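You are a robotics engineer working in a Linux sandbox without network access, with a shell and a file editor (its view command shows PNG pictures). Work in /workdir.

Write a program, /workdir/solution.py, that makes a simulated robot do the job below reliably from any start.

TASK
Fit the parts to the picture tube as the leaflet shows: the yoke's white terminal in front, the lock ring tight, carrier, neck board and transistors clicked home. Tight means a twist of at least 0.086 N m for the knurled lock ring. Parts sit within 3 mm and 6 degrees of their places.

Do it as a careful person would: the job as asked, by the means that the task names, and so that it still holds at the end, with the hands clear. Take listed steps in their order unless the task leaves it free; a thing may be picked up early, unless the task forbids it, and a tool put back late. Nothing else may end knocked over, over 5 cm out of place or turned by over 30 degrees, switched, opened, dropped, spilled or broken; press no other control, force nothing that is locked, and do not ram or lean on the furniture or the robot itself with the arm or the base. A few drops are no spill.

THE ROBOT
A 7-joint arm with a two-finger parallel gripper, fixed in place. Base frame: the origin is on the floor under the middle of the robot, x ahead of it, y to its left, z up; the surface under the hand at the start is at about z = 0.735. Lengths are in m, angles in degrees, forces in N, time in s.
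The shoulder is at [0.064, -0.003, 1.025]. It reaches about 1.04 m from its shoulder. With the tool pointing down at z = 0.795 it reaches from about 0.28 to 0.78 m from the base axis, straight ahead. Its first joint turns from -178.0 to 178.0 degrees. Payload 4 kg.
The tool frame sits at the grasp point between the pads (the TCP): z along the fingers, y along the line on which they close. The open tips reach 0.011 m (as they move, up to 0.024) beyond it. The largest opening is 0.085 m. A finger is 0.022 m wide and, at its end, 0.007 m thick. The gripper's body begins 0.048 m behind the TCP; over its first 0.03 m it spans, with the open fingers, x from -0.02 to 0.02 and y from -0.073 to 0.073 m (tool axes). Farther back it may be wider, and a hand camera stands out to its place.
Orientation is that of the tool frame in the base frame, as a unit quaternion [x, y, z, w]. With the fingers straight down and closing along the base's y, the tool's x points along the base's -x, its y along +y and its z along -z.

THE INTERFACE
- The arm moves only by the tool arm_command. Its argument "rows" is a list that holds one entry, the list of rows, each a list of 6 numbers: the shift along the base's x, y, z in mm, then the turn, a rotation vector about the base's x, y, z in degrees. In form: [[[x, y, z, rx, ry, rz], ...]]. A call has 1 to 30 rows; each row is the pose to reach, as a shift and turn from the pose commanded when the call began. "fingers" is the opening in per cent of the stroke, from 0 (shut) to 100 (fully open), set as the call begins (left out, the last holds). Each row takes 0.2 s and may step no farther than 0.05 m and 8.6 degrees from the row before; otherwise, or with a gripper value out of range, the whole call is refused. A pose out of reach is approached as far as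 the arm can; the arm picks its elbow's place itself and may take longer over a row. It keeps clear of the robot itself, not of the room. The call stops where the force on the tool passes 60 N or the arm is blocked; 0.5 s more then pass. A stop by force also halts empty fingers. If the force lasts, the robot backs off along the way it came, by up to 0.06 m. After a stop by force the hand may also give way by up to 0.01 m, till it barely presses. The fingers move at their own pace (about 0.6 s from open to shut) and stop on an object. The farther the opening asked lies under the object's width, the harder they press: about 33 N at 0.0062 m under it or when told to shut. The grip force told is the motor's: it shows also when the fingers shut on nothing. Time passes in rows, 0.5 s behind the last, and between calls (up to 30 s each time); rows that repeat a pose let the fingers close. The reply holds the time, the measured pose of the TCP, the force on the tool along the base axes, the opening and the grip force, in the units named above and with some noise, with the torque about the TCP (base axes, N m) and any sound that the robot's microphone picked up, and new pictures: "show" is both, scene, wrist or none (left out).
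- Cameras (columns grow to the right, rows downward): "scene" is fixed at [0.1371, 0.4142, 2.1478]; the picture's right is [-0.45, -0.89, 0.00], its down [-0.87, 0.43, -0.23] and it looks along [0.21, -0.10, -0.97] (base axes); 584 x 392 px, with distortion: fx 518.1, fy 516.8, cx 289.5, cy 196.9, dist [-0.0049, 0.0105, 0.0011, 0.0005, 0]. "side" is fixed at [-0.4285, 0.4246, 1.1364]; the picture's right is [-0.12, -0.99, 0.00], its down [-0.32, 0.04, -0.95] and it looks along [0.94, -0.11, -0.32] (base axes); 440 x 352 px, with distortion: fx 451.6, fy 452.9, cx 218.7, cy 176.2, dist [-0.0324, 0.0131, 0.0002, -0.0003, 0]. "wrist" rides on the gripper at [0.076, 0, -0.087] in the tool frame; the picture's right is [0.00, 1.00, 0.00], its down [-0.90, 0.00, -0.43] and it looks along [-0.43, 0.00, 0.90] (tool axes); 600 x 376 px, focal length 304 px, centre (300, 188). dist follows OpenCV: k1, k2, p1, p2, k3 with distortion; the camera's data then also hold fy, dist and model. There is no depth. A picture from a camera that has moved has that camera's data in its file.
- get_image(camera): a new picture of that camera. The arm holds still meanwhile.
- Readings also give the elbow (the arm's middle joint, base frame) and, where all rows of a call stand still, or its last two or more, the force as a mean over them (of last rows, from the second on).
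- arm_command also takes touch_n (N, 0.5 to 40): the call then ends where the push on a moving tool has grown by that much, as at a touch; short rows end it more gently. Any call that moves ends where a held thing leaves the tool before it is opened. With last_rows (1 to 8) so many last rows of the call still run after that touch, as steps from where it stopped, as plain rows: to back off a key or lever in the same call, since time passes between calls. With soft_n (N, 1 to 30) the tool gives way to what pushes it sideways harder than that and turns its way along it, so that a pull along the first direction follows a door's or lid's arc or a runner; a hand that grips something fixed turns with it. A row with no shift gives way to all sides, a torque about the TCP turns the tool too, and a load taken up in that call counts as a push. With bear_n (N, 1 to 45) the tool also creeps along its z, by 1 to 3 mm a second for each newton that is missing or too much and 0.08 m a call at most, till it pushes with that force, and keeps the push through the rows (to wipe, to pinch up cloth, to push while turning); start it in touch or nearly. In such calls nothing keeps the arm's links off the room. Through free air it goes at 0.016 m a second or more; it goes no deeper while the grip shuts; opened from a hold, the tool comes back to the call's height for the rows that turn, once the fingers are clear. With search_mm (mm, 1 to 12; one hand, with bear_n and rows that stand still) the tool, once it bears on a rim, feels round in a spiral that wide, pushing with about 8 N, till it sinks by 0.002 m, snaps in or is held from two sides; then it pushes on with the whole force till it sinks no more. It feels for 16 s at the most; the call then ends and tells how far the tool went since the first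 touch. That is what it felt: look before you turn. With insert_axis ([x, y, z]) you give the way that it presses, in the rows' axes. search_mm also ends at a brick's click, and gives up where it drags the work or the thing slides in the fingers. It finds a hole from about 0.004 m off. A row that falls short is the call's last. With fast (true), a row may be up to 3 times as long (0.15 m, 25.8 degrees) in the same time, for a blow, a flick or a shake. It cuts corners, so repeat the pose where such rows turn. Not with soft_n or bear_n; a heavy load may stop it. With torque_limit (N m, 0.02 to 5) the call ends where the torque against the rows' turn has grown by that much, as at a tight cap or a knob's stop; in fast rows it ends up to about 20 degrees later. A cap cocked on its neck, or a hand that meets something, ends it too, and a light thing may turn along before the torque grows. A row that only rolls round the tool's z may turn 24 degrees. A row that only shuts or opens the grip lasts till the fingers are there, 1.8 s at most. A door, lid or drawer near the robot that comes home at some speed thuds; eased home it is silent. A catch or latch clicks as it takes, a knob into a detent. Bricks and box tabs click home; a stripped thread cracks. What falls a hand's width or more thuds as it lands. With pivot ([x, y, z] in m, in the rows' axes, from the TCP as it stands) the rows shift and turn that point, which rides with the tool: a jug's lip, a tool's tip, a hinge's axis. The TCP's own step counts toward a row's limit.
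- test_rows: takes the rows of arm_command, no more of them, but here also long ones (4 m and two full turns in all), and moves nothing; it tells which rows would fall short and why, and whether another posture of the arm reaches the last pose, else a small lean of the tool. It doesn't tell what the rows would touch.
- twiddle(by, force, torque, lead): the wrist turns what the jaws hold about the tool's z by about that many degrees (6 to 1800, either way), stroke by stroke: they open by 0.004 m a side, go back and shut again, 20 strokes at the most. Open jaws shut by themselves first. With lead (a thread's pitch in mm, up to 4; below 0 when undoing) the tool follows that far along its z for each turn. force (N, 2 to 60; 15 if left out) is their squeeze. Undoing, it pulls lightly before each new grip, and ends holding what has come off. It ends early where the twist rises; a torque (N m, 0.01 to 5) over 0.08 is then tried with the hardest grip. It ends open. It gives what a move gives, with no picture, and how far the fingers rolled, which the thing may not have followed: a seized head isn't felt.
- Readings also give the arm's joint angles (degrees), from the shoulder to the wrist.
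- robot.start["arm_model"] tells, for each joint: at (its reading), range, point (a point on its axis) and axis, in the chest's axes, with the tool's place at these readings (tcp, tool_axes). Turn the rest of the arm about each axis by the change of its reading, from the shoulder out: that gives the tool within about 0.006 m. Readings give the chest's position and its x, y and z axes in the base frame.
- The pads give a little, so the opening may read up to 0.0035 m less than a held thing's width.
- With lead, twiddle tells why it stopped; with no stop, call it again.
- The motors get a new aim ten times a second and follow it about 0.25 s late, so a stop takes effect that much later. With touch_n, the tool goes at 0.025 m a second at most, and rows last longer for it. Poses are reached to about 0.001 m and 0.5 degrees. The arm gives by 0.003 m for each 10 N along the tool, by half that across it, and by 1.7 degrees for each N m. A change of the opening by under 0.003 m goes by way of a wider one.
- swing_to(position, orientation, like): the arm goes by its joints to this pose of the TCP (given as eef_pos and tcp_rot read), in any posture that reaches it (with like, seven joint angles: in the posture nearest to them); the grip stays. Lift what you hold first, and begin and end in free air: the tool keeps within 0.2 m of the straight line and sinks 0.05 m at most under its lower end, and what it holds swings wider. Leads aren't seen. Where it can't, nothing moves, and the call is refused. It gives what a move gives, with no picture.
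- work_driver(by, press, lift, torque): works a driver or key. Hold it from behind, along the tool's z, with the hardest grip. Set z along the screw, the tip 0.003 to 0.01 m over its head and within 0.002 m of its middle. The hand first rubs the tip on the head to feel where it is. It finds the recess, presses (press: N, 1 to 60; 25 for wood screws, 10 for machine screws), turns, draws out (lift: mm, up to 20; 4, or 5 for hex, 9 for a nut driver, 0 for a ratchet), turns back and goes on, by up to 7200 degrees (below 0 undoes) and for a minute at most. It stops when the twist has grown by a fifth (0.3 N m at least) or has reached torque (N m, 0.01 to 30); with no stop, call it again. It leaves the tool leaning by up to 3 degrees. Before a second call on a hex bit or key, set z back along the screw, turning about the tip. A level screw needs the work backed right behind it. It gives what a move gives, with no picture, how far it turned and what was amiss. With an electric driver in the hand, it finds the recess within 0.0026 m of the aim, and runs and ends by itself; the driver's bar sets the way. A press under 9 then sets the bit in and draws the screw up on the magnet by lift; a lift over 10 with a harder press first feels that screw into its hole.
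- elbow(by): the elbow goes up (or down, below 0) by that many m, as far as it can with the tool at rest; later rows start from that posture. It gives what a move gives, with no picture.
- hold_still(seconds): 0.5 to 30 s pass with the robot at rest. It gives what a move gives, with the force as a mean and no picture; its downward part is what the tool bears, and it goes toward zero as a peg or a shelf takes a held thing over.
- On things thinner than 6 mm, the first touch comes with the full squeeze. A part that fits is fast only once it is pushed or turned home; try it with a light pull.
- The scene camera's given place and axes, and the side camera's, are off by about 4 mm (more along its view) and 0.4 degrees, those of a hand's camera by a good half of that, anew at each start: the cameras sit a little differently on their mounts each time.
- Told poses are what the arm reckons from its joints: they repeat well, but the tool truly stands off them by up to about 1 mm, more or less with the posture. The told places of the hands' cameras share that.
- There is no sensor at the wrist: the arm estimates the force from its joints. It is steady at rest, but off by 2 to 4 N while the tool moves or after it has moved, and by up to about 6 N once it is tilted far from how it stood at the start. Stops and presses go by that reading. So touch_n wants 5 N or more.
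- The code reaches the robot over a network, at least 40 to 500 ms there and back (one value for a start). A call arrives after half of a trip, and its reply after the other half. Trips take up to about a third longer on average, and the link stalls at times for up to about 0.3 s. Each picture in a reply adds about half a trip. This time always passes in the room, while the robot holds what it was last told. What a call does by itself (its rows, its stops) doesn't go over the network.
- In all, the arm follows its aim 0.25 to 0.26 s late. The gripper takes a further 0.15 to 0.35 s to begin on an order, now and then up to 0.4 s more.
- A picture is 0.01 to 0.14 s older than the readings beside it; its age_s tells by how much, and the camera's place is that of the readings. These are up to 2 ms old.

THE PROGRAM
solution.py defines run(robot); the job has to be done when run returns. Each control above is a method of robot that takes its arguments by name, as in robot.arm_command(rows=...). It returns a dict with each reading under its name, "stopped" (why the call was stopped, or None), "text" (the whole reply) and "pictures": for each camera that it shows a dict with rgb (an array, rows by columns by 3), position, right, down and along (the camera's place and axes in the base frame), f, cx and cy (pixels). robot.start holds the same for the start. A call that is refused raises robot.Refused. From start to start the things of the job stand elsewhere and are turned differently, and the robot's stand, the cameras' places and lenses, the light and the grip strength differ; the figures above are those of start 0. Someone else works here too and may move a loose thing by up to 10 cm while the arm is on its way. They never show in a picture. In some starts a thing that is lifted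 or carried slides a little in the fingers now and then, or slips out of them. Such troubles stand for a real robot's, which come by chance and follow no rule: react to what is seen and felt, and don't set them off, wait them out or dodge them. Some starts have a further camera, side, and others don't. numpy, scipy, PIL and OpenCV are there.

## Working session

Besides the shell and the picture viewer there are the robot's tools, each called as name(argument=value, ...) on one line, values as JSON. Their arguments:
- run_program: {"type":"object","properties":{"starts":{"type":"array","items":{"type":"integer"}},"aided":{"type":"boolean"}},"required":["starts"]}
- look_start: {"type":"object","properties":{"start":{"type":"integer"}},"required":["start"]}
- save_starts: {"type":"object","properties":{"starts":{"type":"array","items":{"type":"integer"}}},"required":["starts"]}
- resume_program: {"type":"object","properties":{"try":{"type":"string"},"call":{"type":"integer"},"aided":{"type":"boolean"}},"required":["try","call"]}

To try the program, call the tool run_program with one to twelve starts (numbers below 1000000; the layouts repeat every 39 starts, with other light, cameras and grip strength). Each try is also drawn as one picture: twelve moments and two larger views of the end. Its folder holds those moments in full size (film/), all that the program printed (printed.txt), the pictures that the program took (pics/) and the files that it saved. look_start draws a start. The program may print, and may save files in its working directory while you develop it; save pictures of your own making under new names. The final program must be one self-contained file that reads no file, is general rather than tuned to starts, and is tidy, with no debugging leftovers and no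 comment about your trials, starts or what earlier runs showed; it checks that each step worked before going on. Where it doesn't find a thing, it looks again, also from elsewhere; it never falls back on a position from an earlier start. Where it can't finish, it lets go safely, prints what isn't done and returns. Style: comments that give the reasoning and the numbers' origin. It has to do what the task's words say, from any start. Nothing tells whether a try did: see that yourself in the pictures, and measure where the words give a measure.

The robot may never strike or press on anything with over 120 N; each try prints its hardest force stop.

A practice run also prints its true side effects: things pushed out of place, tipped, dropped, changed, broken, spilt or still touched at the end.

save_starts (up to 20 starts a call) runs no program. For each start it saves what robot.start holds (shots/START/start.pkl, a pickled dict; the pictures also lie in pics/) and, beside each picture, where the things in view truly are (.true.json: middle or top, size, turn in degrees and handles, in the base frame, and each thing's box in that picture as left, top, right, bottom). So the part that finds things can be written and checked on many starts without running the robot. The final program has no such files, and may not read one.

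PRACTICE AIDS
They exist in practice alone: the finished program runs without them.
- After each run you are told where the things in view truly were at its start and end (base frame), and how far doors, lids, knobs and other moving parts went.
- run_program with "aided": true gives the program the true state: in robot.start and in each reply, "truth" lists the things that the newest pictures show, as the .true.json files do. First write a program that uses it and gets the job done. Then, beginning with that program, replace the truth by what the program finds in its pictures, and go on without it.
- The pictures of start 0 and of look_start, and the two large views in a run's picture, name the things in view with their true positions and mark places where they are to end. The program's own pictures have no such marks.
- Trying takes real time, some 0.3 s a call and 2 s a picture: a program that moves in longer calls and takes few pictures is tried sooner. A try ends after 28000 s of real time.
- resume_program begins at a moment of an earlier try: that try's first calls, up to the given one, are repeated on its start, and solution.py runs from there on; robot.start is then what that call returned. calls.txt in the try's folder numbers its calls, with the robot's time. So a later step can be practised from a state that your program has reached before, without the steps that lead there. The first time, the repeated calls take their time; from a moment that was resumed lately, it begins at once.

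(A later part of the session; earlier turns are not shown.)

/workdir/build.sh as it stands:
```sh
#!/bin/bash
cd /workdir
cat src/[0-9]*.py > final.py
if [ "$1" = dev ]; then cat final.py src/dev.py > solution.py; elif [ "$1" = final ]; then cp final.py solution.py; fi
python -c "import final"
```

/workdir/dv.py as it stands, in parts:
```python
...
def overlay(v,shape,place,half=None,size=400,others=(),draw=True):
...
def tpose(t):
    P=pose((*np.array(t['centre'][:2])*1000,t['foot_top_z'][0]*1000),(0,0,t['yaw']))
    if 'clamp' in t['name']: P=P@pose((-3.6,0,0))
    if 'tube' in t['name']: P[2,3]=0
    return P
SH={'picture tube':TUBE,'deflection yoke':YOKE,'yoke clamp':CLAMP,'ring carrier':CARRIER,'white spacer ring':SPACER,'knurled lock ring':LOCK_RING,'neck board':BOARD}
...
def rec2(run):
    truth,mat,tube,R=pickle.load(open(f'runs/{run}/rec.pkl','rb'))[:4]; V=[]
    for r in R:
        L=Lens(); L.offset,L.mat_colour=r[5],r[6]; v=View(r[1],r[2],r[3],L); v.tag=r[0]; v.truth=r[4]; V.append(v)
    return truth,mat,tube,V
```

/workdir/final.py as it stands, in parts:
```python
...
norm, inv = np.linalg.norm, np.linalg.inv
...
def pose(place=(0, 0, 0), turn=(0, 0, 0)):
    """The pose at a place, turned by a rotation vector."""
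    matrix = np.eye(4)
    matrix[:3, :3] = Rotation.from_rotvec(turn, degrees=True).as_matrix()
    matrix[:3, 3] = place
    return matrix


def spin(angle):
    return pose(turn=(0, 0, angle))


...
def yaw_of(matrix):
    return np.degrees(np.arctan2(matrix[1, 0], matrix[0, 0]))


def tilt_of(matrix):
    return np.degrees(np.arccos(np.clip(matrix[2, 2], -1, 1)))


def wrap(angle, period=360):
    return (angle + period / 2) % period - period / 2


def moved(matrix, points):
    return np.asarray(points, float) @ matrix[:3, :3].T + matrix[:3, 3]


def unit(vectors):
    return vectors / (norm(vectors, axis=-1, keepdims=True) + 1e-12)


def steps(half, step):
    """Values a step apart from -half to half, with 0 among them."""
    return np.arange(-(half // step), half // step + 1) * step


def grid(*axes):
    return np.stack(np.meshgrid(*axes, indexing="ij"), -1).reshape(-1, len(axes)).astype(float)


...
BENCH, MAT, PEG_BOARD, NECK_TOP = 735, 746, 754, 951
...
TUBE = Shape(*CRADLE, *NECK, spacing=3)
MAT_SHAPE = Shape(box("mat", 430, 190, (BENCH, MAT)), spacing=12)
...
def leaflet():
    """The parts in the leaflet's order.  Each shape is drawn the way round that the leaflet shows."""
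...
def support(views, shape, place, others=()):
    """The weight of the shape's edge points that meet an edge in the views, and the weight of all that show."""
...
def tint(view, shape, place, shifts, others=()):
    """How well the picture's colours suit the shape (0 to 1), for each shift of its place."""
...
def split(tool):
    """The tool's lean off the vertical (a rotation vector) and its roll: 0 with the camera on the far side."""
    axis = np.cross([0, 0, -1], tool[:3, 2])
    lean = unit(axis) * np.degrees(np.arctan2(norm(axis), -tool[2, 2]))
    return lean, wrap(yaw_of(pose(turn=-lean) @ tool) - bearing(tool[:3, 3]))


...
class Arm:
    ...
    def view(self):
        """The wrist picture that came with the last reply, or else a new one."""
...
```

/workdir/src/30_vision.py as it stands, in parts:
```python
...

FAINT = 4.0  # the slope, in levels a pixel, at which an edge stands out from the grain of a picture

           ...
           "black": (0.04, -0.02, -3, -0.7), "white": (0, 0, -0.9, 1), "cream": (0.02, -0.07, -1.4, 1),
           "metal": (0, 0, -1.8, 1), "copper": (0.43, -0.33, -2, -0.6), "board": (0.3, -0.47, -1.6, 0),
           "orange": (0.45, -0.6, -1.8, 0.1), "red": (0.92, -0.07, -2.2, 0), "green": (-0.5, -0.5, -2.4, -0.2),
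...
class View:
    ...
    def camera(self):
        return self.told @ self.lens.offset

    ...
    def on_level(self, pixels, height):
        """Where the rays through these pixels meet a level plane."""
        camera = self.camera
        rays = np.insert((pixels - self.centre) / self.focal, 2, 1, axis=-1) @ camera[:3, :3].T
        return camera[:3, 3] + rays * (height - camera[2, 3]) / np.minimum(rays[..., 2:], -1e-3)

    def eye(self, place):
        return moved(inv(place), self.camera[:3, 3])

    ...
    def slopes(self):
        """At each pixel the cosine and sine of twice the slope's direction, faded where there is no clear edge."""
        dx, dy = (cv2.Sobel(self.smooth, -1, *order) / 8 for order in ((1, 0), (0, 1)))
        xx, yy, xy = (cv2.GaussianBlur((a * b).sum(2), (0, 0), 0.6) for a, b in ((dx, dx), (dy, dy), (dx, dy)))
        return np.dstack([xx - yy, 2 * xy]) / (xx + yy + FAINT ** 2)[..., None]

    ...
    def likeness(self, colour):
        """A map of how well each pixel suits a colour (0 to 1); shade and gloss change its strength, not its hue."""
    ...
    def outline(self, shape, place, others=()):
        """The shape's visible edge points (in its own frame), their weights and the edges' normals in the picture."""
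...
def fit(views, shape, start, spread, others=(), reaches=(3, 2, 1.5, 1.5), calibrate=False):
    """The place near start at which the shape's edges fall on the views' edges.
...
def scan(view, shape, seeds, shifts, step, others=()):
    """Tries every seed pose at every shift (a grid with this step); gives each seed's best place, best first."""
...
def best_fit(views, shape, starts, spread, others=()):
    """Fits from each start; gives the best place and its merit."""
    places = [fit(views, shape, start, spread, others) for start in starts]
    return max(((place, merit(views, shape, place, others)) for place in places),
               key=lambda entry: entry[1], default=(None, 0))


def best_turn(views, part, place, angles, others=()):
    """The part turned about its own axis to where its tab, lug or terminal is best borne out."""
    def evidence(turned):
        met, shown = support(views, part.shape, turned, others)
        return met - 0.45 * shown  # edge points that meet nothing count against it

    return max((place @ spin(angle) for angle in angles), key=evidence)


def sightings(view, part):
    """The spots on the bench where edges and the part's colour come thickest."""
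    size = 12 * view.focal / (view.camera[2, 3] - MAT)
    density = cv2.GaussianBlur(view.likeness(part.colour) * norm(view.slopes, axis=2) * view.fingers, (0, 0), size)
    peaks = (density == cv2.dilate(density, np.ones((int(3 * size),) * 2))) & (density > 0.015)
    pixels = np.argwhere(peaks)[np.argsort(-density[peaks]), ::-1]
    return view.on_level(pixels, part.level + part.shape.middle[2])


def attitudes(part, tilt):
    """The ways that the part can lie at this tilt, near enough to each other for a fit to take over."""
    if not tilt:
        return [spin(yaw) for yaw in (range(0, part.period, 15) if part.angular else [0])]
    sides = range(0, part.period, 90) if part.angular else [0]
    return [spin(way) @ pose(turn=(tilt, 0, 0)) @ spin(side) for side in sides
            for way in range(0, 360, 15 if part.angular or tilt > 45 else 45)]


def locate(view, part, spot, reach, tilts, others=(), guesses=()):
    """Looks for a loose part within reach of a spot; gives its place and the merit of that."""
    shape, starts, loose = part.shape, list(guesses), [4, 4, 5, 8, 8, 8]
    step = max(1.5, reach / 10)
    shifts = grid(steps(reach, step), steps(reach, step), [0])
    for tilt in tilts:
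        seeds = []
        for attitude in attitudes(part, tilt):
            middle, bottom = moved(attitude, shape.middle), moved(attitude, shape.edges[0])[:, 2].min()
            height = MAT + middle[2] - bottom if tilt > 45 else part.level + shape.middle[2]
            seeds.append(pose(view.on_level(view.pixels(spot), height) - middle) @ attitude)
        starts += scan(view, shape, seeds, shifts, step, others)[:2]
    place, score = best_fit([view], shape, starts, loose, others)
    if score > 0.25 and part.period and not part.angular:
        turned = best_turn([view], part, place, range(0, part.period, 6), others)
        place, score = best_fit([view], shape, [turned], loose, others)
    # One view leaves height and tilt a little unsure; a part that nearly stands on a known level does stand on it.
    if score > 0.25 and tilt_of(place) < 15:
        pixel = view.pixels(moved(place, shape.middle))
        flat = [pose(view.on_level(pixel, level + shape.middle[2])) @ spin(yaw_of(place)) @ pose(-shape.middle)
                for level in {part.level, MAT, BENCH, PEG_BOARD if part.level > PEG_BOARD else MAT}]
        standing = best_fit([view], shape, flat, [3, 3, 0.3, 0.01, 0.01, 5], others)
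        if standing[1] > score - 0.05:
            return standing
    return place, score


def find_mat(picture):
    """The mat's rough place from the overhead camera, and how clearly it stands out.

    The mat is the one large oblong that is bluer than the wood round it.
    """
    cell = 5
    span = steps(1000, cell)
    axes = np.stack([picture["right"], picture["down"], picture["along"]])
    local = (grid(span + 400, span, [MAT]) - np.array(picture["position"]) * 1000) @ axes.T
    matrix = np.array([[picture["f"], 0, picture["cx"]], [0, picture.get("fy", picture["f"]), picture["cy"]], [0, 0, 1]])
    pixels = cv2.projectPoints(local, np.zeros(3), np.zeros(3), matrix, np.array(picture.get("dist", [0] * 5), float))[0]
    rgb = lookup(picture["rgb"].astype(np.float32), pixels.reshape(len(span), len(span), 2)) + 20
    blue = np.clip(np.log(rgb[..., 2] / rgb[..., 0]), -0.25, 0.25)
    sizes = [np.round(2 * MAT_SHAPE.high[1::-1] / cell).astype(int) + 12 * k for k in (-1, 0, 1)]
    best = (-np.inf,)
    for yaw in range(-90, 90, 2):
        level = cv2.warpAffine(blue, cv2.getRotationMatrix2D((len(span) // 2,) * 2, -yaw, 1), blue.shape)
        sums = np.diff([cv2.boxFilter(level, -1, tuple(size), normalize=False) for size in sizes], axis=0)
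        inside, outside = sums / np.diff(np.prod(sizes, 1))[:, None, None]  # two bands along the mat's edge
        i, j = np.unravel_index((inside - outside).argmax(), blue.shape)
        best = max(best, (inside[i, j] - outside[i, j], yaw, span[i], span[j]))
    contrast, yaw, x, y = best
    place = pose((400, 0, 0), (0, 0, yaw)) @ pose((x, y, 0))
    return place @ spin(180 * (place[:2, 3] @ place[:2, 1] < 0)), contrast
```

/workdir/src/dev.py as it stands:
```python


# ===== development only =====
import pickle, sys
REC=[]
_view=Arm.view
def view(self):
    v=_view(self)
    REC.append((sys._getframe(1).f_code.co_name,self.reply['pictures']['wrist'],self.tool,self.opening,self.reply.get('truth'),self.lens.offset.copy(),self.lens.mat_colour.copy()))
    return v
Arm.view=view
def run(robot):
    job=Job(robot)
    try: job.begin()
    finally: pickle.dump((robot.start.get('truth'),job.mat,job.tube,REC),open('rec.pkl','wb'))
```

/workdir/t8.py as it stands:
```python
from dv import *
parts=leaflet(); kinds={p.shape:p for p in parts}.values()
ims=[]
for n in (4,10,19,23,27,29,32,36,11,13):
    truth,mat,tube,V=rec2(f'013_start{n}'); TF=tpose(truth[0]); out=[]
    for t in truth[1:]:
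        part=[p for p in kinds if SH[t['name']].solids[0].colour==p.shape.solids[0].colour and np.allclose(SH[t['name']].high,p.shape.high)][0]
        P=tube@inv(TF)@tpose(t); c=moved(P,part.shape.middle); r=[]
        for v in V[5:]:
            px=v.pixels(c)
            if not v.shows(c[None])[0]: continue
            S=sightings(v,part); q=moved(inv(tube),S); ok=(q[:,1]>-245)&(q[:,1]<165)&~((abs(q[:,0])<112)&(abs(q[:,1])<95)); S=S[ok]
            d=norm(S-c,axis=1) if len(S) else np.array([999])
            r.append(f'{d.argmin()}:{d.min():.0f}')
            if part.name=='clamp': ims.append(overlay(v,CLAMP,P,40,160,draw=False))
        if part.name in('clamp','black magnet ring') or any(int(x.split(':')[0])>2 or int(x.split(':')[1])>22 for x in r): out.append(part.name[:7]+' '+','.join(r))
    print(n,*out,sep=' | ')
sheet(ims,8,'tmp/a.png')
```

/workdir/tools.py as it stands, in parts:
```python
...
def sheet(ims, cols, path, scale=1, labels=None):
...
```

View /workdir/tmp/a.png

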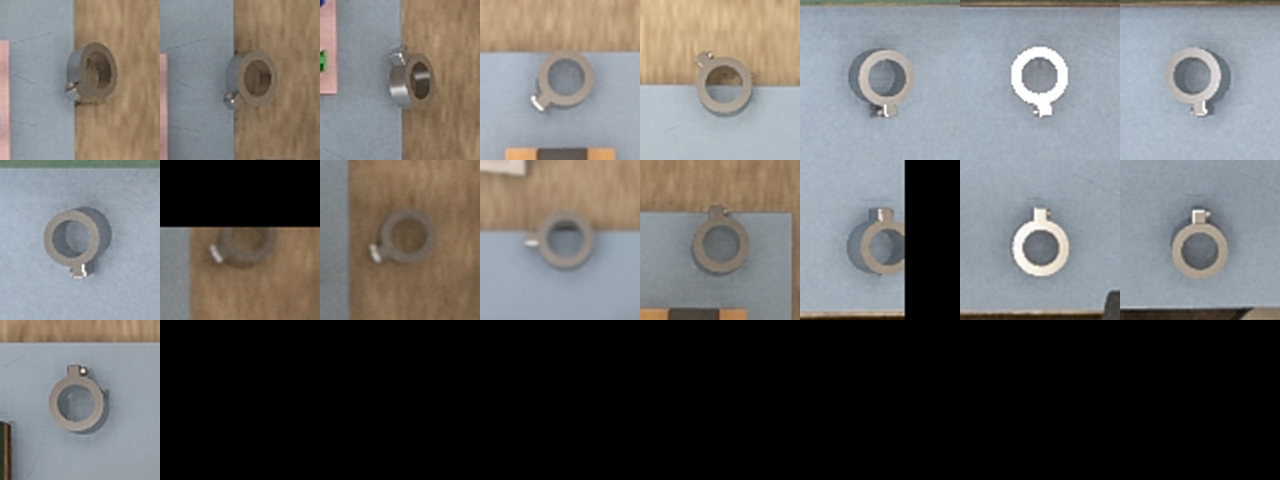

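```bash
cd /workdir; python - <<'E'
import re
s=open('src/30_vision.py').read()
s=s.replace('"metal": (0, 0, -1.8, 1)','"metal": (0.08, -0.08, -1.5, 1)')
a=s.index('def sightings'); b=s.index('def attitudes')
s=s[:a]+'''def sightings(view, part):
    """The spots on the bench where edges in all of the part's colours come thickest, best first."""
    shape, edges = part.shape, norm(view.slopes, axis=2) * view.fingers
    size = 0.3 * (shape.high - shape.low).max() * view.focal / (view.camera[2, 3] - MAT)
    shares = [cv2.GaussianBlur(view.likeness(colour) * edges, (0, 0), size) for colour in {s.colour for s in shape.solids}]
    density = np.prod(shares, 0) ** (1 / len(shares))
    peaks = (density == cv2.dilate(density, np.ones((int(3 * size),) * 2))) & (density > 0.005)
    pixels = np.argwhere(peaks)[np.argsort(-density[peaks]), ::-1]
    return view.on_level(pixels, part.level + shape.middle[2])


'''+s[b:]
open('src/30_vision.py','w').write(s)
E
./build.sh; python t8.py
```

```text
4 | clamp 2:17,2:16 | black m 0:2 | black m 1:2,0:9 | lock ri 1:7,11:7
10 | clamp 2:17 | black m 1:3 | black m 0:1,0:6 | carrier 1:10,0:5,3:1 | lock ri 1:12,3:8
19 | clamp 2:29 | black m 1:2 | black m 0:3,0:7 | lock ri 1:22,3:6
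23 | clamp 1:8 | black m 1:0 | black m 0:3,0:10 | lock ri 2:12,4:6
27 | clamp 25:2,5:0,16:0,26:5 | black m 1:2 | black m 0:4,0:9 | carrier 1:10,0:6,4:3 | lock ri 1:12,4:10
29 | clamp 2:26,3:15 | black m 1:4 | black m 0:4,1:14 | lock ri 1:12,3:9 | neck bo 0:24,1:16
32 | clamp 24:89 | black m 1:4 | black m 0:2,1:11 | lock ri 1:12,3:7
36 | clamp 6:20 | black m 1:1 | black m 0:1,0:8
11 | clamp 5:3,14:7,12:2 | black m 1:1 | black m 0:2,0:8 | lock ri 1:21,7:7
13 | clamp 3:57 | black m 1:0 | black m 0:2,0:6 | lock ri 1:24,3:8
```

```bash
cd /workdir; python - <<'E'
s=open('src/30_vision.py').read()
s=s.replace('"metal": (0.08, -0.08, -1.5, 1)','"metal": (0.04, -0.04, -1.5, 1)')
a=s.index('def sightings'); b=s.index('def attitudes')
s=s[:a]+'''def sightings(view, part):
    """Two lists of likely spots, best first: by the part's colours, and by its outline as seen from straight above."""
    shape, height = part.shape, view.camera[2, 3] - part.level
    size = 0.3 * (shape.high - shape.low).max() * view.focal / height
    edges = norm(view.slopes, axis=2) * view.fingers
    shares = [cv2.GaussianBlur(view.likeness(colour) * edges, (0, 0), size) for colour in {s.colour for s in shape.solids}]
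    by_colour = np.prod(shares, 0) ** (1 / len(shares))

    place = pose((*view.camera[:2, 3], part.level))
    points, directions, _ = shape.outline(view.eye(place))
    offsets = view.pixels(moved(place, points)) - view.pixels(moved(place, shape.middle))
    x, y = unit(view.pixels(moved(place, points + directions)) - view.pixels(moved(place, points))).T
    half = int(np.abs(offsets).max()) + 1
    stencil = np.zeros((2 * half + 1, 2 * half + 1, 2), np.float32)
    np.add.at(stencil, tuple(np.round(offsets[:, ::-1] + half).astype(int).T), np.stack([y * y - x * x, -2 * x * y], 1))
    by_outline = cv2.GaussianBlur(sum(cv2.filter2D(view.slopes[..., k] * view.fingers, -1, stencil[..., k]) for k in (0, 1)), (0, 0), 1)

    for score in (by_colour, by_outline):
        peaks = (score == cv2.dilate(score, np.ones((int(4 * size),) * 2))) & (score > 0.1 * score.max())
        pixels = np.argwhere(peaks)[np.argsort(-score[peaks]), ::-1]
        yield view.on_level(pixels, part.level + shape.middle[2])


'''+s[b:]
open('src/30_vision.py','w').write(s)
s=open('t8.py').read()
s=s.replace("""            S=sightings(v,part); q""","""            for S in sightings(v,part):
              q""").replace("            d=norm(S-c","              d=norm(S-c").replace("            r.append(","              r.append(").replace("part.name in('clamp','black magnet ring') or any(int(x.split(':')[0])>2 or int(x.split(':')[1])>22 for x in r)","part.name=='clamp' or not any(int(x.split(':')[0])<2 and int(x.split(':')[1])<20 for x in r)")
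open('t8.py','w').write(s)
E
./build.sh; python t8.py
```

```text
4 | clamp 2:15,6:16,2:15,2:16
10 | clamp 2:15,8:15
19 | clamp 2:11,2:8
23 | clamp 2:4,2:2
27 | clamp 2:1,0:8,3:0,0:7,2:0,1:6,5:5,2:5
29 | clamp 2:24,8:12,3:15,2:12
32 | clamp 2:8,2:7
36 | clamp 2:7,2:3
11 | clamp 3:3,5:7,2:6,0:4,3:2,2:5
13 | clamp 3:4,2:1
```

```bash
cd /workdir; python - <<'E'
s=open('src/30_vision.py').read()
a=s.index('def sightings'); b=s.index('def attitudes')
s=s[:a]+'''def sightings(view, part):
    """The spots where edges in all of the part's colours come thickest, best first."""
    shape, edges = part.shape, norm(view.slopes, axis=2) * view.fingers
    size = 0.3 * (shape.high - shape.low).max() * view.focal / (view.camera[2, 3] - part.level)
    shares = [cv2.GaussianBlur(view.likeness(colour) * edges, (0, 0), size) for colour in {s.colour for s in shape.solids}]
    density = np.prod(shares, 0) ** (1 / len(shares))
    peaks = (density == cv2.dilate(density, np.ones((int(4 * size),) * 2))) & (density > 0.005)
    pixels = np.argwhere(peaks)[np.argsort(-density[peaks]), ::-1]
    return view.on_level(pixels, part.level + shape.middle[2])


'''+s[b:]
a=s.index('def locate'); b=s.index('def find_mat')
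s=s[:a]+'''def locate(view, part, spot, reach, tilts, others=(), guesses=()):
    """Looks for a loose part within reach of a spot; gives its place and the merit of that."""
    shape, starts, loose = part.shape, list(guesses), [4, 4, 5, 8, 8, 8]
    step = max(1.5, reach / 10)
    shifts = grid(steps(reach, step), steps(reach, step), [0])
    for tilt in tilts:
        seeds = []
        for attitude in attitudes(part, tilt):
            middle, bottom = moved(attitude, shape.middle), moved(attitude, shape.edges[0])[:, 2].min()
            height = MAT + middle[2] - bottom if tilt > 45 else part.level + shape.middle[2] * (not tilt)
            seeds.append(pose(view.on_level(view.pixels(spot), height) - middle) @ attitude)
        starts += scan(view, shape, seeds, shifts, step, others)[:2]
    place, score = best_fit([view], shape, starts, loose, others)
    if score < 0.2:
        return place, score
    if part.period and not part.angular:
        turned = best_turn([view], part, place, range(0, part.period, 6), others)
        place, score = best_fit([view], shape, [turned], loose, others)
    # One view leaves height and tilt a little unsure; a part that nearly stands on a known level does stand
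    # on it, and most likely on the one where it was laid out.
    if tilt_of(place) < 20:
        pixel, score = view.pixels(moved(place, shape.middle)), score - 0.05
        for level in dict.fromkeys([BENCH, MAT, PEG_BOARD if part.holder else MAT, part.level]):
            flat = pose(view.on_level(pixel, level + shape.middle[2])) @ spin(yaw_of(place)) @ pose(-shape.middle)
            standing, worth = best_fit([view], shape, [flat], [3, 3, 0.3, 0.01, 0.01, 5], others)
            if worth > score - 0.03 * (level == part.level):
                place, score = standing, worth
    return place, score


def census(views, parts, tilts, others, possible):
    """Finds the parts in the views; gives a place for each one found.  possible(spot) rules spots out."""
    leads = []
    for part, view in product({part.shape: part for part in parts}.values(), views):
        spots = [spot for spot in sightings(view, part) if possible(part, spot)]
        leads += [(rank, part, view, spot) for rank, spot in enumerate(spots[:7])]
    finds = []

    def share_out(least):
        """Each part takes the best find of its shape that no better find has claimed the spot of."""
        places, spots = {}, []
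        for score, shape, place in sorted(finds, key=lambda find: -find[0]):
            spot = moved(place, shape.middle)
            if score > least and all(norm((spot - other)[:2]) > 22 for other in spots):
                spots += [spot] * (score > SURE)
                if part := next((part for part in parts if part.shape is shape and part not in places), None):
                    places[part] = place
                    spots.append(spot)
        return places, spots

    for _, part, view, spot in sorted(leads, key=lambda lead: lead[0]):
        places, spots = share_out(SURE)
        if all(norm((spot - other)[:2]) > 25 for other in spots) \\
                and any(twin.shape is part.shape and twin not in places for twin in parts):
            place, score = locate(view, part, spot, 30, tilts, others)
            finds.append((score, part.shape, place))
    census.finds = finds
    return share_out(LIKELY)[0]


'''+s[b:]
s=s.replace('''FAINT = 4.0''','''SURE, LIKELY = 0.55, 0.22  # merits: a part in plain view gets 0.5 to 0.85, a blurred or faint one less
FAINT = 4.0''')
open('src/30_vision.py','w').write(s)
E
./build.sh
cat > t8.py <<'E'
from dv import *
import sys
parts=leaflet()
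def same(t,p): return SH[t['name']].solids[0].colour==p.shape.solids[0].colour and np.allclose(SH[t['name']].high,p.shape.high)
for n in map(int,sys.argv[1:]):
    truth,mat,tube,V=rec2(f'013_start{n}'); TF=tpose(truth[0]); out=[]; t0=time.time()
    def possible(part,s):
        x,y,_=moved(inv(tube),s); return -250<y<165 and not(abs(x)<108 and abs(y)<90)
    views=[V[5],V[7],V[8]]
    mat=fit(views,MAT_SHAPE,tube@pose((0,-55,0)),[20,20,.01,.01,.01,2],[(TUBE,tube)],(20,12,6,3,2))
    found=census(views,parts,(0,25),[(TUBE,tube)],possible)
    for p in parts:
        if p not in found: out.append('MISSING '+p.name); continue
        P=found[p]; m=[f[0] for f in census.finds if f[2] is P][0]
        c=[t for t in truth if same(t,p)]
        if not c: out.append(f'{m:.2f}'); continue
        t=min(c,key=lambda t:norm((tube@inv(TF)@tpose(t)-P)[:2,3])); d=inv(tube@inv(TF)@tpose(t))@P
        y=wrap(yaw_of(d),p.period or 1)
        if norm(d[:3,3])>3 or abs(y)>6 or tilt_of(d)>1 or p.name in('clamp',): out.append(f"[{p.name} {m:.2f} {d[:3,3].round(1)} y{y:.0f} t{tilt_of(d):.0f}/{t['tilt']}]")
        else: out.append(f'{m:.2f}')
    print(n,f'{time.time()-t0:.0f}s',len(census.finds),(inv(tube)@mat)[:2,3].round(1),round(yaw_of(inv(tube)@mat),1),*out)
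E
python t8.py 4 10 19 23 27 > tmp/o1 & python t8.py 29 32 36 11 13 >tmp/o2; wait; cat tmp/o1 tmp/o2
```

```text
Traceback (most recent call last):
  File "/workdir/t8.py", line 11, in <module>
    found=census(views,parts,(0,25),[(TUBE,tube)],possible)
  File "/workdir/final.py", line 605, in census
    places, spots = share_out(SURE)
                    ~~~~~~~~~^^^^^^
  File "/workdir/final.py", line 598, in share_out
    spots += [spot] * (score > SURE)
             ~~~~~~~^~~~~~~~~~~~~~~~
TypeError: can't multiply sequence by non-int of type 'numpy.bool'
Traceback (most recent call last):
  File "/workdir/t8.py", line 11, in <module>
    found=census(views,parts,(0,25),[(TUBE,tube)],possible)
  File "/workdir/final.py", line 605, in census
    places, spots = share_out(SURE)
                    ~~~~~~~~~^^^^^^
  File "/workdir/final.py", line 598, in share_out
    spots += [spot] * (score > SURE)
             ~~~~~~~^~~~~~~~~~~~~~~~
TypeError: can't multiply sequence by non-int of type 'numpy.bool'
```

```bash
cd /workdir; python - <<'E'
s=open('src/30_vision.py').read()
s=s.replace('''            spot = moved(place, shape.middle)
            if score > least and all(norm((spot - other)[:2]) > 22 for other in spots):
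                spots += [spot] * (score > SURE)
                if part := next((part for part in parts if part.shape is shape and part not in places), None):
                    places[part] = place
                    spots.append(spot)
''','''            spot = moved(place, shape.middle)
            takers = [part for part in parts if part.shape is shape and part not in places]
            if takers and score > least and all(norm((spot - other)[:2]) > 22 for other in spots):
                places[takers[0]] = place
                spots.append(spot)
''')
open('src/30_vision.py','w').write(s)
E
./build.sh; export OMP_NUM_THREADS=1; python t8.py 4 10 19 23 27 > tmp/o1 & python t8.py 29 32 36 11 13 >tmp/o2; wait; cat tmp/o1 tmp/o2
```

```text
4 24s 78 [ -0.4 -56.2] -0.0 0.72 [clamp 0.57 [-0.1 -0.2  6.7] y3 t25/26] 0.72 [black magnet ring 0.68 [-1.2  1.3 -5.4] y3 t37/0] 0.54 0.87 0.72 0.65 0.85 0.73 0.66 0.81 0.72 0.43 [green transistor 0.42 [  4.9   0.7 -17. ] y1 t0/0] 0.40
10 28s 97 [ -0.4 -55.8] 0.0 0.73 [clamp 0.51 [ 1.5  1.3 11.3] y2 t35/35] 0.72 [black magnet ring 0.64 [-0.4  1.3 -4.5] y3 t38/0] 0.48 0.87 0.69 0.62 0.86 0.75 0.66 0.81 0.73 0.49 [green transistor 0.42 [  5.    2.7 -17. ] y1 t0/0] 0.44
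19 25s 83 [ -0.4 -55.9] -0.2 0.72 [clamp 0.62 [ -6.8  -1.  -12. ] y-2 t22/0] 0.66 [black magnet ring 0.65 [-0.2  4.2 -6.6] y2 t39/0] [black magnet ring 0.53 [ 0.6  2.1 -2.6] y2 t20/0] 0.84 0.70 0.60 0.81 0.73 0.69 0.75 0.68 [red transistor 0.51 [ -1.7  -3.  -11. ] y-0 t26/0] 0.39 0.40
23 27s 85 [ -0.2 -55.8] -0.2 0.72 [clamp 0.59 [-1.6  1.  -0.1] y3 t0/0] 0.68 [black magnet ring 0.69 [-1.   2.8 -6.2] y4 t36/0] 0.53 0.85 0.69 0.63 0.84 0.75 0.68 0.79 0.72 [red transistor 0.48 [ -1.2  -2.6 -11.2] y-1 t26/0] [green transistor 0.42 [  4.6   1.1 -17.1] y-0 t0/0] 0.37
27 27s 76 [ -2.2 -56.1] 0.2 0.72 [clamp 0.70 [ 1.6  0.7 -0. ] y-4 t0/0] 0.72 [black magnet ring 0.64 [-0.6  0.5 -5.6] y4 t37/0] 0.56 0.87 0.69 0.61 0.85 0.74 0.69 0.79 0.68 0.45 0.42 0.47
29 28s 94 [ -0.3 -55.5] 0.1 0.64 [clamp 0.48 [-0.4  1.   0. ] y-179 t0/0] 0.63 [black magnet ring 0.65 [ -2.3   2.8 -10.4] y3 t37/0] [black magnet ring 0.58 [-0.6 -0.7 -4. ] y2 t21/0] 0.77 [red magnet ring 0.48 [-1.3  0.4 -4.6] y-0 t23/0] [red magnet ring 0.43 [-3.3 -3.5  3.8] y10 t36/0] 0.76 0.66 0.59 0.67 0.67 [red transistor 0.37 [  1.1  -0.5 -11.4] y66 t27/0] [green transistor 0.35 [  1.5   1.8 -11. ] y2 t16/0] 0.40
32 29s 105 [ -0.6 -56.4] -0.1 0.63 [clamp 0.51 [ 0.3  0.6 -0. ] y-4 t0/0] [carrier 0.44 [-658.1   11.7  -16. ] y0 t19/0] [black magnet ring 0.68 [ -2.1   3.5 -11.3] y4 t37/0] [black magnet ring 0.57 [ 0.2  0.3 -3.3] y1 t21/0] 0.75 0.50 [red magnet ring 0.46 [-5.3 -5.3 10. ] y2 t36/0] [white spacer 0.57 [508.6 -96.3 -10. ] y0 t0/0] 0.62 0.57 0.67 0.66 [red transistor 0.49 [  3.1  -1.3 -17. ] y-1 t0/0] [green transistor 0.42 [-0.4  2.2 -8.8] y5 t27/0] 0.43
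36 25s 80 [ -1.  -55.8] 0.0 0.73 [clamp 0.58 [-0.3  1.1 -0.1] y-38 t0/0] 0.71 [black magnet ring 0.63 [-1.   1.3 -5. ] y3 t39/0] 0.53 0.86 0.71 0.66 0.85 0.71 0.67 0.76 0.67 0.43 [green transistor 0.41 [  4.    2.4 -17. ] y3 t0/0] 0.41
11 27s 79 [ -2.  -56.5] 0.0 0.73 [clamp 0.74 [-2.4 -3.6 -6.8] y-2 t19/0] 0.70 [black magnet ring 0.60 [-0.9  1.6 -6.2] y3 t34/0] 0.53 0.85 0.68 0.61 0.81 0.73 0.68 0.76 0.70 [red transistor 0.48 [ -3.4  -2.  -10.7] y-1 t31/0] 0.39 0.50
13 27s 87 [ -1.3 -56.3] 0.1 0.74 [clamp 0.64 [ 0.3  1.  -0. ] y-1 t0/0] 0.71 [black magnet ring 0.70 [-1.2  1.9 -6.7] y3 t35/0] [black magnet ring 0.51 [682.2 -69.7   0. ] y15 t0/0] 0.87 0.73 0.64 0.86 0.75 0.72 0.81 0.76 0.48 0.39 0.45
```

```bash
cd /workdir; cat > t9.py <<'E'
from dv import *
parts=leaflet(); ims=[];lab=[]
for n in (13,32):
    truth,mat,tube,V=rec2(f'013_start{n}'); TF=tpose(truth[0])
    for k,v,p in ((3,V[5],parts[3]),(4,V[5],parts[3]),(7,V[5],parts[6]),(11,V[7],parts[2]),(15,V[7],parts[14])):
        P=tube@inv(TF)@tpose(truth[k]); P,m=best_fit([v],p.shape,[P],[3,3,.3,.01,.01,5])
        ims.append(overlay(v,p.shape,P,size=300)); met,sh=support([v],p.shape,P); lab.append(f'{m:.2f} {met/sh:.2f} {tint(v,p.shape,P,np.zeros((1,3)))[0]:.2f}')
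sheet(ims,5,'tmp/a.png',labels=lab)
E
python t9.py
```

```text
(no output)
```

View /workdir/tmp/a.png

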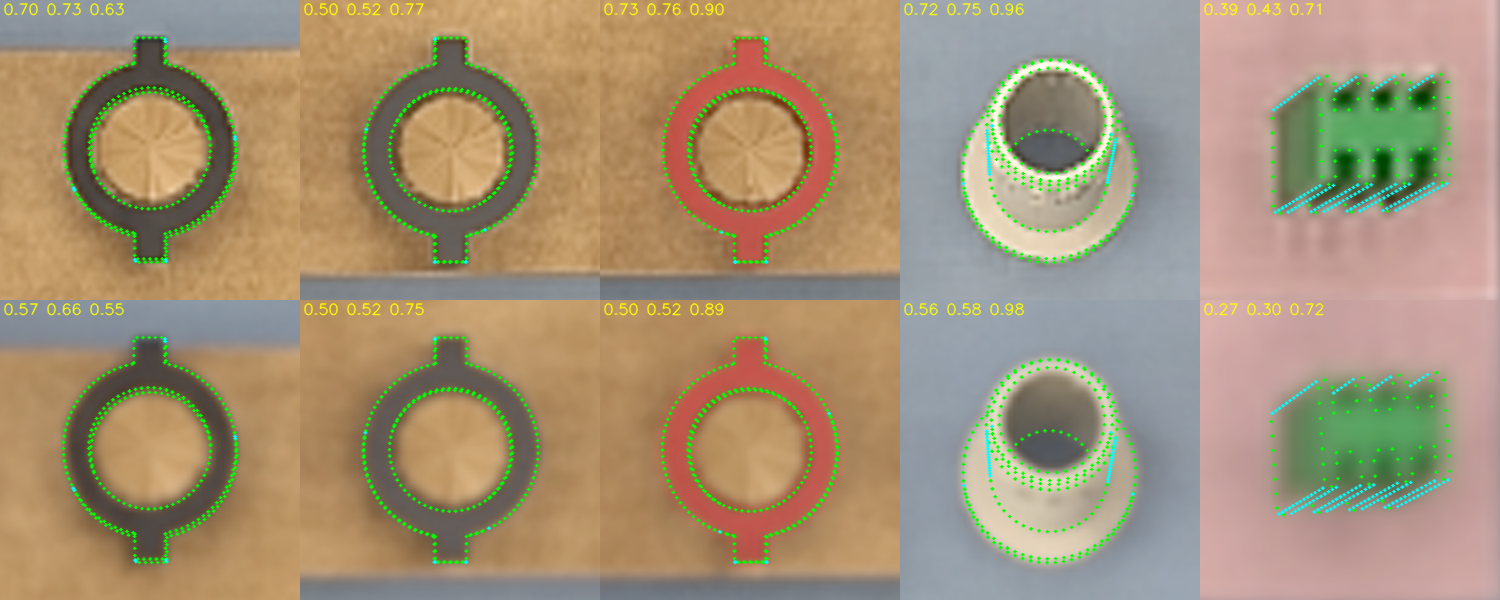

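```bash
cd /workdir; python - <<'E'
s=open('src/30_vision.py').read()
a=s.index('def locate'); b=s.index('def census')
s=s[:a]+'''def locate(view, part, spot, reach, tilts, others=(), guesses=()):
    """Looks for a loose part within reach of a spot; gives its place and the merit of that.

    One view leaves height and tilt unsure, so a place other than upright on the part's own level has to
    earn its keep: its merit is docked.
    """
    shape, step = part.shape, max(1.5, reach / 10)
    shifts, options = grid(steps(reach, step), steps(reach, step), [0]), []

    def starts(tilt):
        seeds = []
        for attitude in attitudes(part, tilt):
            middle, bottom = moved(attitude, shape.middle), moved(attitude, shape.edges[0])[:, 2].min()
            height = MAT + middle[2] - bottom if tilt > 45 else part.level + shape.middle[2] * (not tilt)
            seeds.append(pose(view.on_level(view.pixels(spot), height) - middle) @ attitude)
        return scan(view, shape, seeds, shifts, step, others)[:2]

    def consider(places, spread, docked):
        place, score = best_fit([view], shape, places, spread, others)
        if score > LIKELY and part.period and not part.angular:
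            turned = best_turn([view], part, place, steps(part.period / 2, 6), others)
            place, score = best_fit([view], shape, [turned], spread, others)
        options.append((place, score - docked))
        return place, score

    upright = [3, 3, 0.3, 0.01, 0.01, 5]
    place, score = consider(starts(0), upright, 0)
    if LIKELY / 2 < score < 0.7:
        pixel = view.pixels(moved(place, shape.middle))
        for level in {BENCH, MAT, PEG_BOARD if part.holder else MAT} - {part.level}:
            middle = view.on_level(pixel, level + shape.middle[2])
            consider([pose(middle) @ spin(yaw_of(place)) @ pose(-shape.middle)], upright, 0.12 if part.holder else 0.04)
    if score < 0.7:
        for places in filter(None, [[place] * (score > LIKELY / 2) + list(guesses), *map(starts, tilts)]):
            consider(places, [4, 4, 5, 8, 8, 8], 0.18 if part.holder else 0.1)
    return max(options, key=lambda option: option[1])


'''+s[b:]
s=s.replace("[place] * (score > LIKELY / 2)","[place] * bool(score > LIKELY / 2)")
s=s.replace('SURE, LIKELY = 0.55, 0.22','SURE, LIKELY = 0.5, 0.22')
s=s.replace('''        return met - 0.45 * shown  # edge points that meet nothing count against it

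    return max((place @ spin(angle) for angle in angles), key=evidence)''','''        # Edge points that meet nothing count against a turn; where nothing shows, the least turn wins.
        return met - 0.45 * shown - min(abs(angle) / 10, 1.5)

    return place @ spin(max(angles, key=evidence))''').replace('''    def evidence(turned):
        met, shown = support(views, part.shape, turned, others)''','''    def evidence(angle):
        met, shown = support(views, part.shape, place @ spin(angle), others)''')
open('src/30_vision.py','w').write(s)
E
sed -i 's/(0,25),\[/(25,),[/' t8.py
./build.sh; export OMP_NUM_THREADS=1; python t8.py 4 10 19 23 27 > tmp/o1 & python t8.py 29 32 36 11 13 >tmp/o2; wait; cat tmp/o1 tmp/o2
```

```text
4 26s 78 [ -0.4 -56.2] -0.0 0.73 [clamp 0.47 [-0.1 -0.2  6.7] y3 t25/26] 0.71 0.69 0.54 0.87 0.72 0.65 0.85 0.73 0.66 0.80 0.72 0.43 0.38 0.39
10 29s 97 [ -0.4 -55.8] 0.0 0.73 [clamp 0.41 [ 1.5  1.3 11.3] y2 t35/35] 0.72 0.64 0.48 0.87 0.69 0.63 0.86 0.75 0.65 0.80 0.73 0.49 0.36 0.35
19 24s 69 [ -0.4 -55.9] -0.2 0.72 [clamp 0.60 [1.6 1.7 0. ] y-0 t0/0] 0.66 0.63 0.51 0.84 0.70 0.60 0.80 0.73 0.70 0.75 0.68 [red transistor 0.33 [ -1.7  -3.  -11. ] y-0 t26/0] 0.38 0.34
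23 24s 70 [ -0.2 -55.8] -0.2 0.72 [clamp 0.59 [-1.6  1.  -0.1] y2 t0/0] 0.67 0.66 0.53 0.85 0.70 0.63 0.84 0.75 0.69 0.79 0.71 0.44 0.34 0.35
27 27s 76 [ -2.2 -56.1] 0.2 0.72 [clamp 0.70 [ 1.6  0.7 -0. ] y-5 t0/0] 0.72 0.66 0.56 0.87 0.69 0.62 0.85 0.74 0.69 0.79 0.68 0.45 0.42 0.37
29 32s 94 [ -0.3 -55.5] 0.1 0.64 [clamp 0.45 [-0.4  1.   0. ] y-161 t0/0] 0.63 0.55 0.51 0.77 0.48 0.48 0.76 0.67 0.58 0.67 0.67 [red transistor 0.28 [-1.4 -0.1  0. ] y61 t0/0] 0.28 0.30
32 29s 92 [ -0.6 -56.4] -0.1 0.63 [clamp 0.50 [ 0.3  0.6 -0. ] y6 t0/0] 0.52 0.57 0.50 0.75 0.50 0.48 0.75 0.62 0.57 0.66 0.66 0.42 [green transistor 0.28 [-0.6 -1.2  0. ] y10 t0/0] 0.36
36 23s 67 [ -1.  -55.8] 0.0 0.73 [clamp 0.67 [-0.3  1.  -0.1] y2 t0/0] 0.71 0.61 0.53 0.86 0.70 0.66 0.85 0.72 0.67 0.76 0.67 0.43 0.37 0.38
11 18s 52 [ -2.  -56.5] 0.0 0.73 [clamp 0.70 [-2.3 -3.2 -6.5] y-1 t16/0] 0.70 0.61 0.53 0.85 0.68 0.61 0.81 0.73 0.67 0.77 0.70 0.44 0.39 0.64
13 24s 71 [ -1.3 -56.3] 0.1 0.74 [clamp 0.64 [ 0.3  1.1 -0. ] y-1 t0/0] 0.71 0.70 0.50 0.87 0.73 0.64 0.85 0.75 0.71 0.81 0.76 0.48 [green transistor 0.37 [-1.3 -1.  -0. ] y7 t0/0] 0.38
```

```bash
cd /workdir; cat runs/012_start12/solution.py | tail -30; cut -c1-330 runs/012_start12/printed.txt | head -40; grep -h STOP runs/010_*/printed.txt | cut -c1-220 | sed 's/^ *[0-9.]* //' | sort | uniq -c | sort -rn | head
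```

```text
import numpy as np
def run(robot):
    def show(r):
        print([l for l in r['text'].split('\n') if not l.startswith(('eef','tcp','ft_f','chest','elbow','finger_f'))][:9], r['eef_pos'])
        print('   ',[(t['name'][:9],t['centre'][2],t['yaw']) for t in r.get('truth',[]) if t['centre'][2]>0.91])
    print(robot.start['joint angles'],robot.start['eef_pos'])
    r=robot.arm_command(rows=[[[0]*6]],show='wrist')
    for by,tq in ((120,.12),(360,.12),(360,.12),(360,.12),(360,.12),(120,.12),(120,.2),(120,.35)):
        show(robot.twiddle(by=by,force=15,torque=tq,lead=2))
[43.8, 39.5, -6.5, 67.1, 4.3, 74.1, -4.9] [0.4433, 0.415, 0.9524]
['t: 294.2', 'mean force: [0.28, -0.29, -0.18]', 'ft_torque: [0.05, 0.05, 0.13]', 'width: 0.0616', 'joint angles: [57.2, 39.4, 19.6, 68.5, -12.8, 74.2, -113.5]', 'fingers rolled: 120.0', 'strokes: 2'] [0.4433, 0.4145, 0.952]
    [('red magne', 0.911, -46.0), ('white spa', 0.914, -67.0), ('blue magn', 0.917, -45.0), ('ring carr', 0.915, -19.0), ('knurled l', 0.932, -53.0)]
['t: 328.0', 'mean force: [0.57, 0.87, -0.64]', 'ft_torque: [-0.11, 0.22, 0.01]', 'width: 0.0616', 'joint angles: [56.3, 39.3, 18.1, 68.8, -12.2, 73.7, -113.9]', 'fingers rolled: 360.0', 'strokes: 3'] [0.4429, 0.4146, 0.9501]
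    [('red magne', 0.911, -46.0), ('white spa', 0.914, -67.0), ('blue magn', 0.917, -45.0), ('ring carr', 0.915, -19.0), ('knurled l', 0.93, -53.0)]
['t: 360.9', 'mean force: [1.9, 0.26, -1.26]', 'ft_torque: [0.04, 0.29, 0.13]', 'width: 0.0616', 'joint angles: [56.0, 38.7, 17.3, 70.1, -11.7, 72.3, -114.1]', 'fingers rolled: 360.0', 'strokes: 3'] [0.4426, 0.4139, 0.9483]
    [('red magne', 0.911, -46.0), ('white spa', 0.914, -67.0), ('blue magn', 0.917, -45.0), ('ring carr', 0.915, -19.0), ('knurled l', 0.928, -52.0)]
['t: 391.6', 'mean force: [1.54, 0.86, 0.07]', 'ft_torque: [-0.05, 0.32, 0.16]', 'width: 0.0621', 'joint angles: [56.0, 39.2, 17.4, 69.3, -11.8, 72.9, -116.0]', 'fingers rolled: 202.0', 'strokes: 3', 'stopped: the twist at the wrist rose to the torque asked for'] [0.4432, 0.4145, 0.9472]
    [('red magne', 0.911, -46.0), ('white spa', 0.914, -67.0), ('blue magn', 0.917, -45.0), ('ring carr', 0.915, -19.0), ('knurled l', 0.927, 69.0)]
['t: 403.4', 'mean force: [1.62, -0.37, -0.7]', 'ft_torque: [0.13, 0.45, 0.13]', 'width: 0.0599', 'joint angles: [56.2, 39.2, 17.7, 69.4, -11.9, 72.8, -117.2]', 'fingers rolled: 1.0', 'strokes: 2', 'stopped: the twist at the wrist rose to the torque asked for'] [0.4431, 0.4148, 0.9474]
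    [('red magne', 0.911, -46.0), ('white spa', 0.914, -67.0), ('blue magn', 0.917, -45.0), ('ring carr', 0.915, -19.0), ('knurled l', 0.927, 68.0)]
['t: 415.4', 'mean force: [0.29, 0.05, -1.3]', 'ft_torque: [0.12, 0.24, 0.13]', 'width: 0.0599', 'joint angles: [56.4, 39.1, 17.8, 69.5, -11.8, 72.7, -117.5]', 'fingers rolled: 0.0', 'strokes: 2', 'stopped: the twist at the wrist rose to the torque asked for'] [0.443, 0.415, 0.9477]
    [('red magne', 0.911, -46.0), ('white spa', 0.914, -67.0), ('blue magn', 0.917, -45.0), ('ring carr', 0.915, -19.0), ('knurled l', 0.927, 68.0)]
['t: 427.5', 'mean force: [1.14, -0.43, -1.56]', 'ft_torque: [0.17, 0.18, 0.23]', 'width: 0.0597', 'joint angles: [56.7, 39.1, 18.6, 69.7, -12.4, 72.6, -120.5]', 'fingers rolled: 1.0', 'strokes: 2', 'stopped: the twist at the wrist rose to the torque asked for'] [0.443, 0.4152, 0.9478]
    [('red magne', 0.911, -46.0), ('white spa', 0.914, -67.0), ('blue magn', 0.917, -45.0), ('ring carr', 0.915, -19.0), ('knurled l', 0.927, 68.0)]
['t: 439.5', 'mean force: [0.32, 0.75, -0.38]', 'ft_torque: [-0.02, 0.14, 0.08]', 'width: 0.0608', 'joint angles: [57.6, 39.0, 20.0, 70.1, -13.3, 72.3, -125.8]', 'fingers rolled: 2.0', 'strokes: 2', 'stopped: the twist at the wrist rose to the torque asked for'] [0.443, 0.415, 0.948]
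    [('red magne', 0.911, -46.0), ('white spa', 0.914, -67.0), ('blue magn', 0.917, -45.0), ('ring carr', 0.915, -19.0), ('knurled l', 0.927, 70.0)]
      1 STOP stopped in row 3: the held thing left the tool; the commanded pose is now the measured one w 0.0
```

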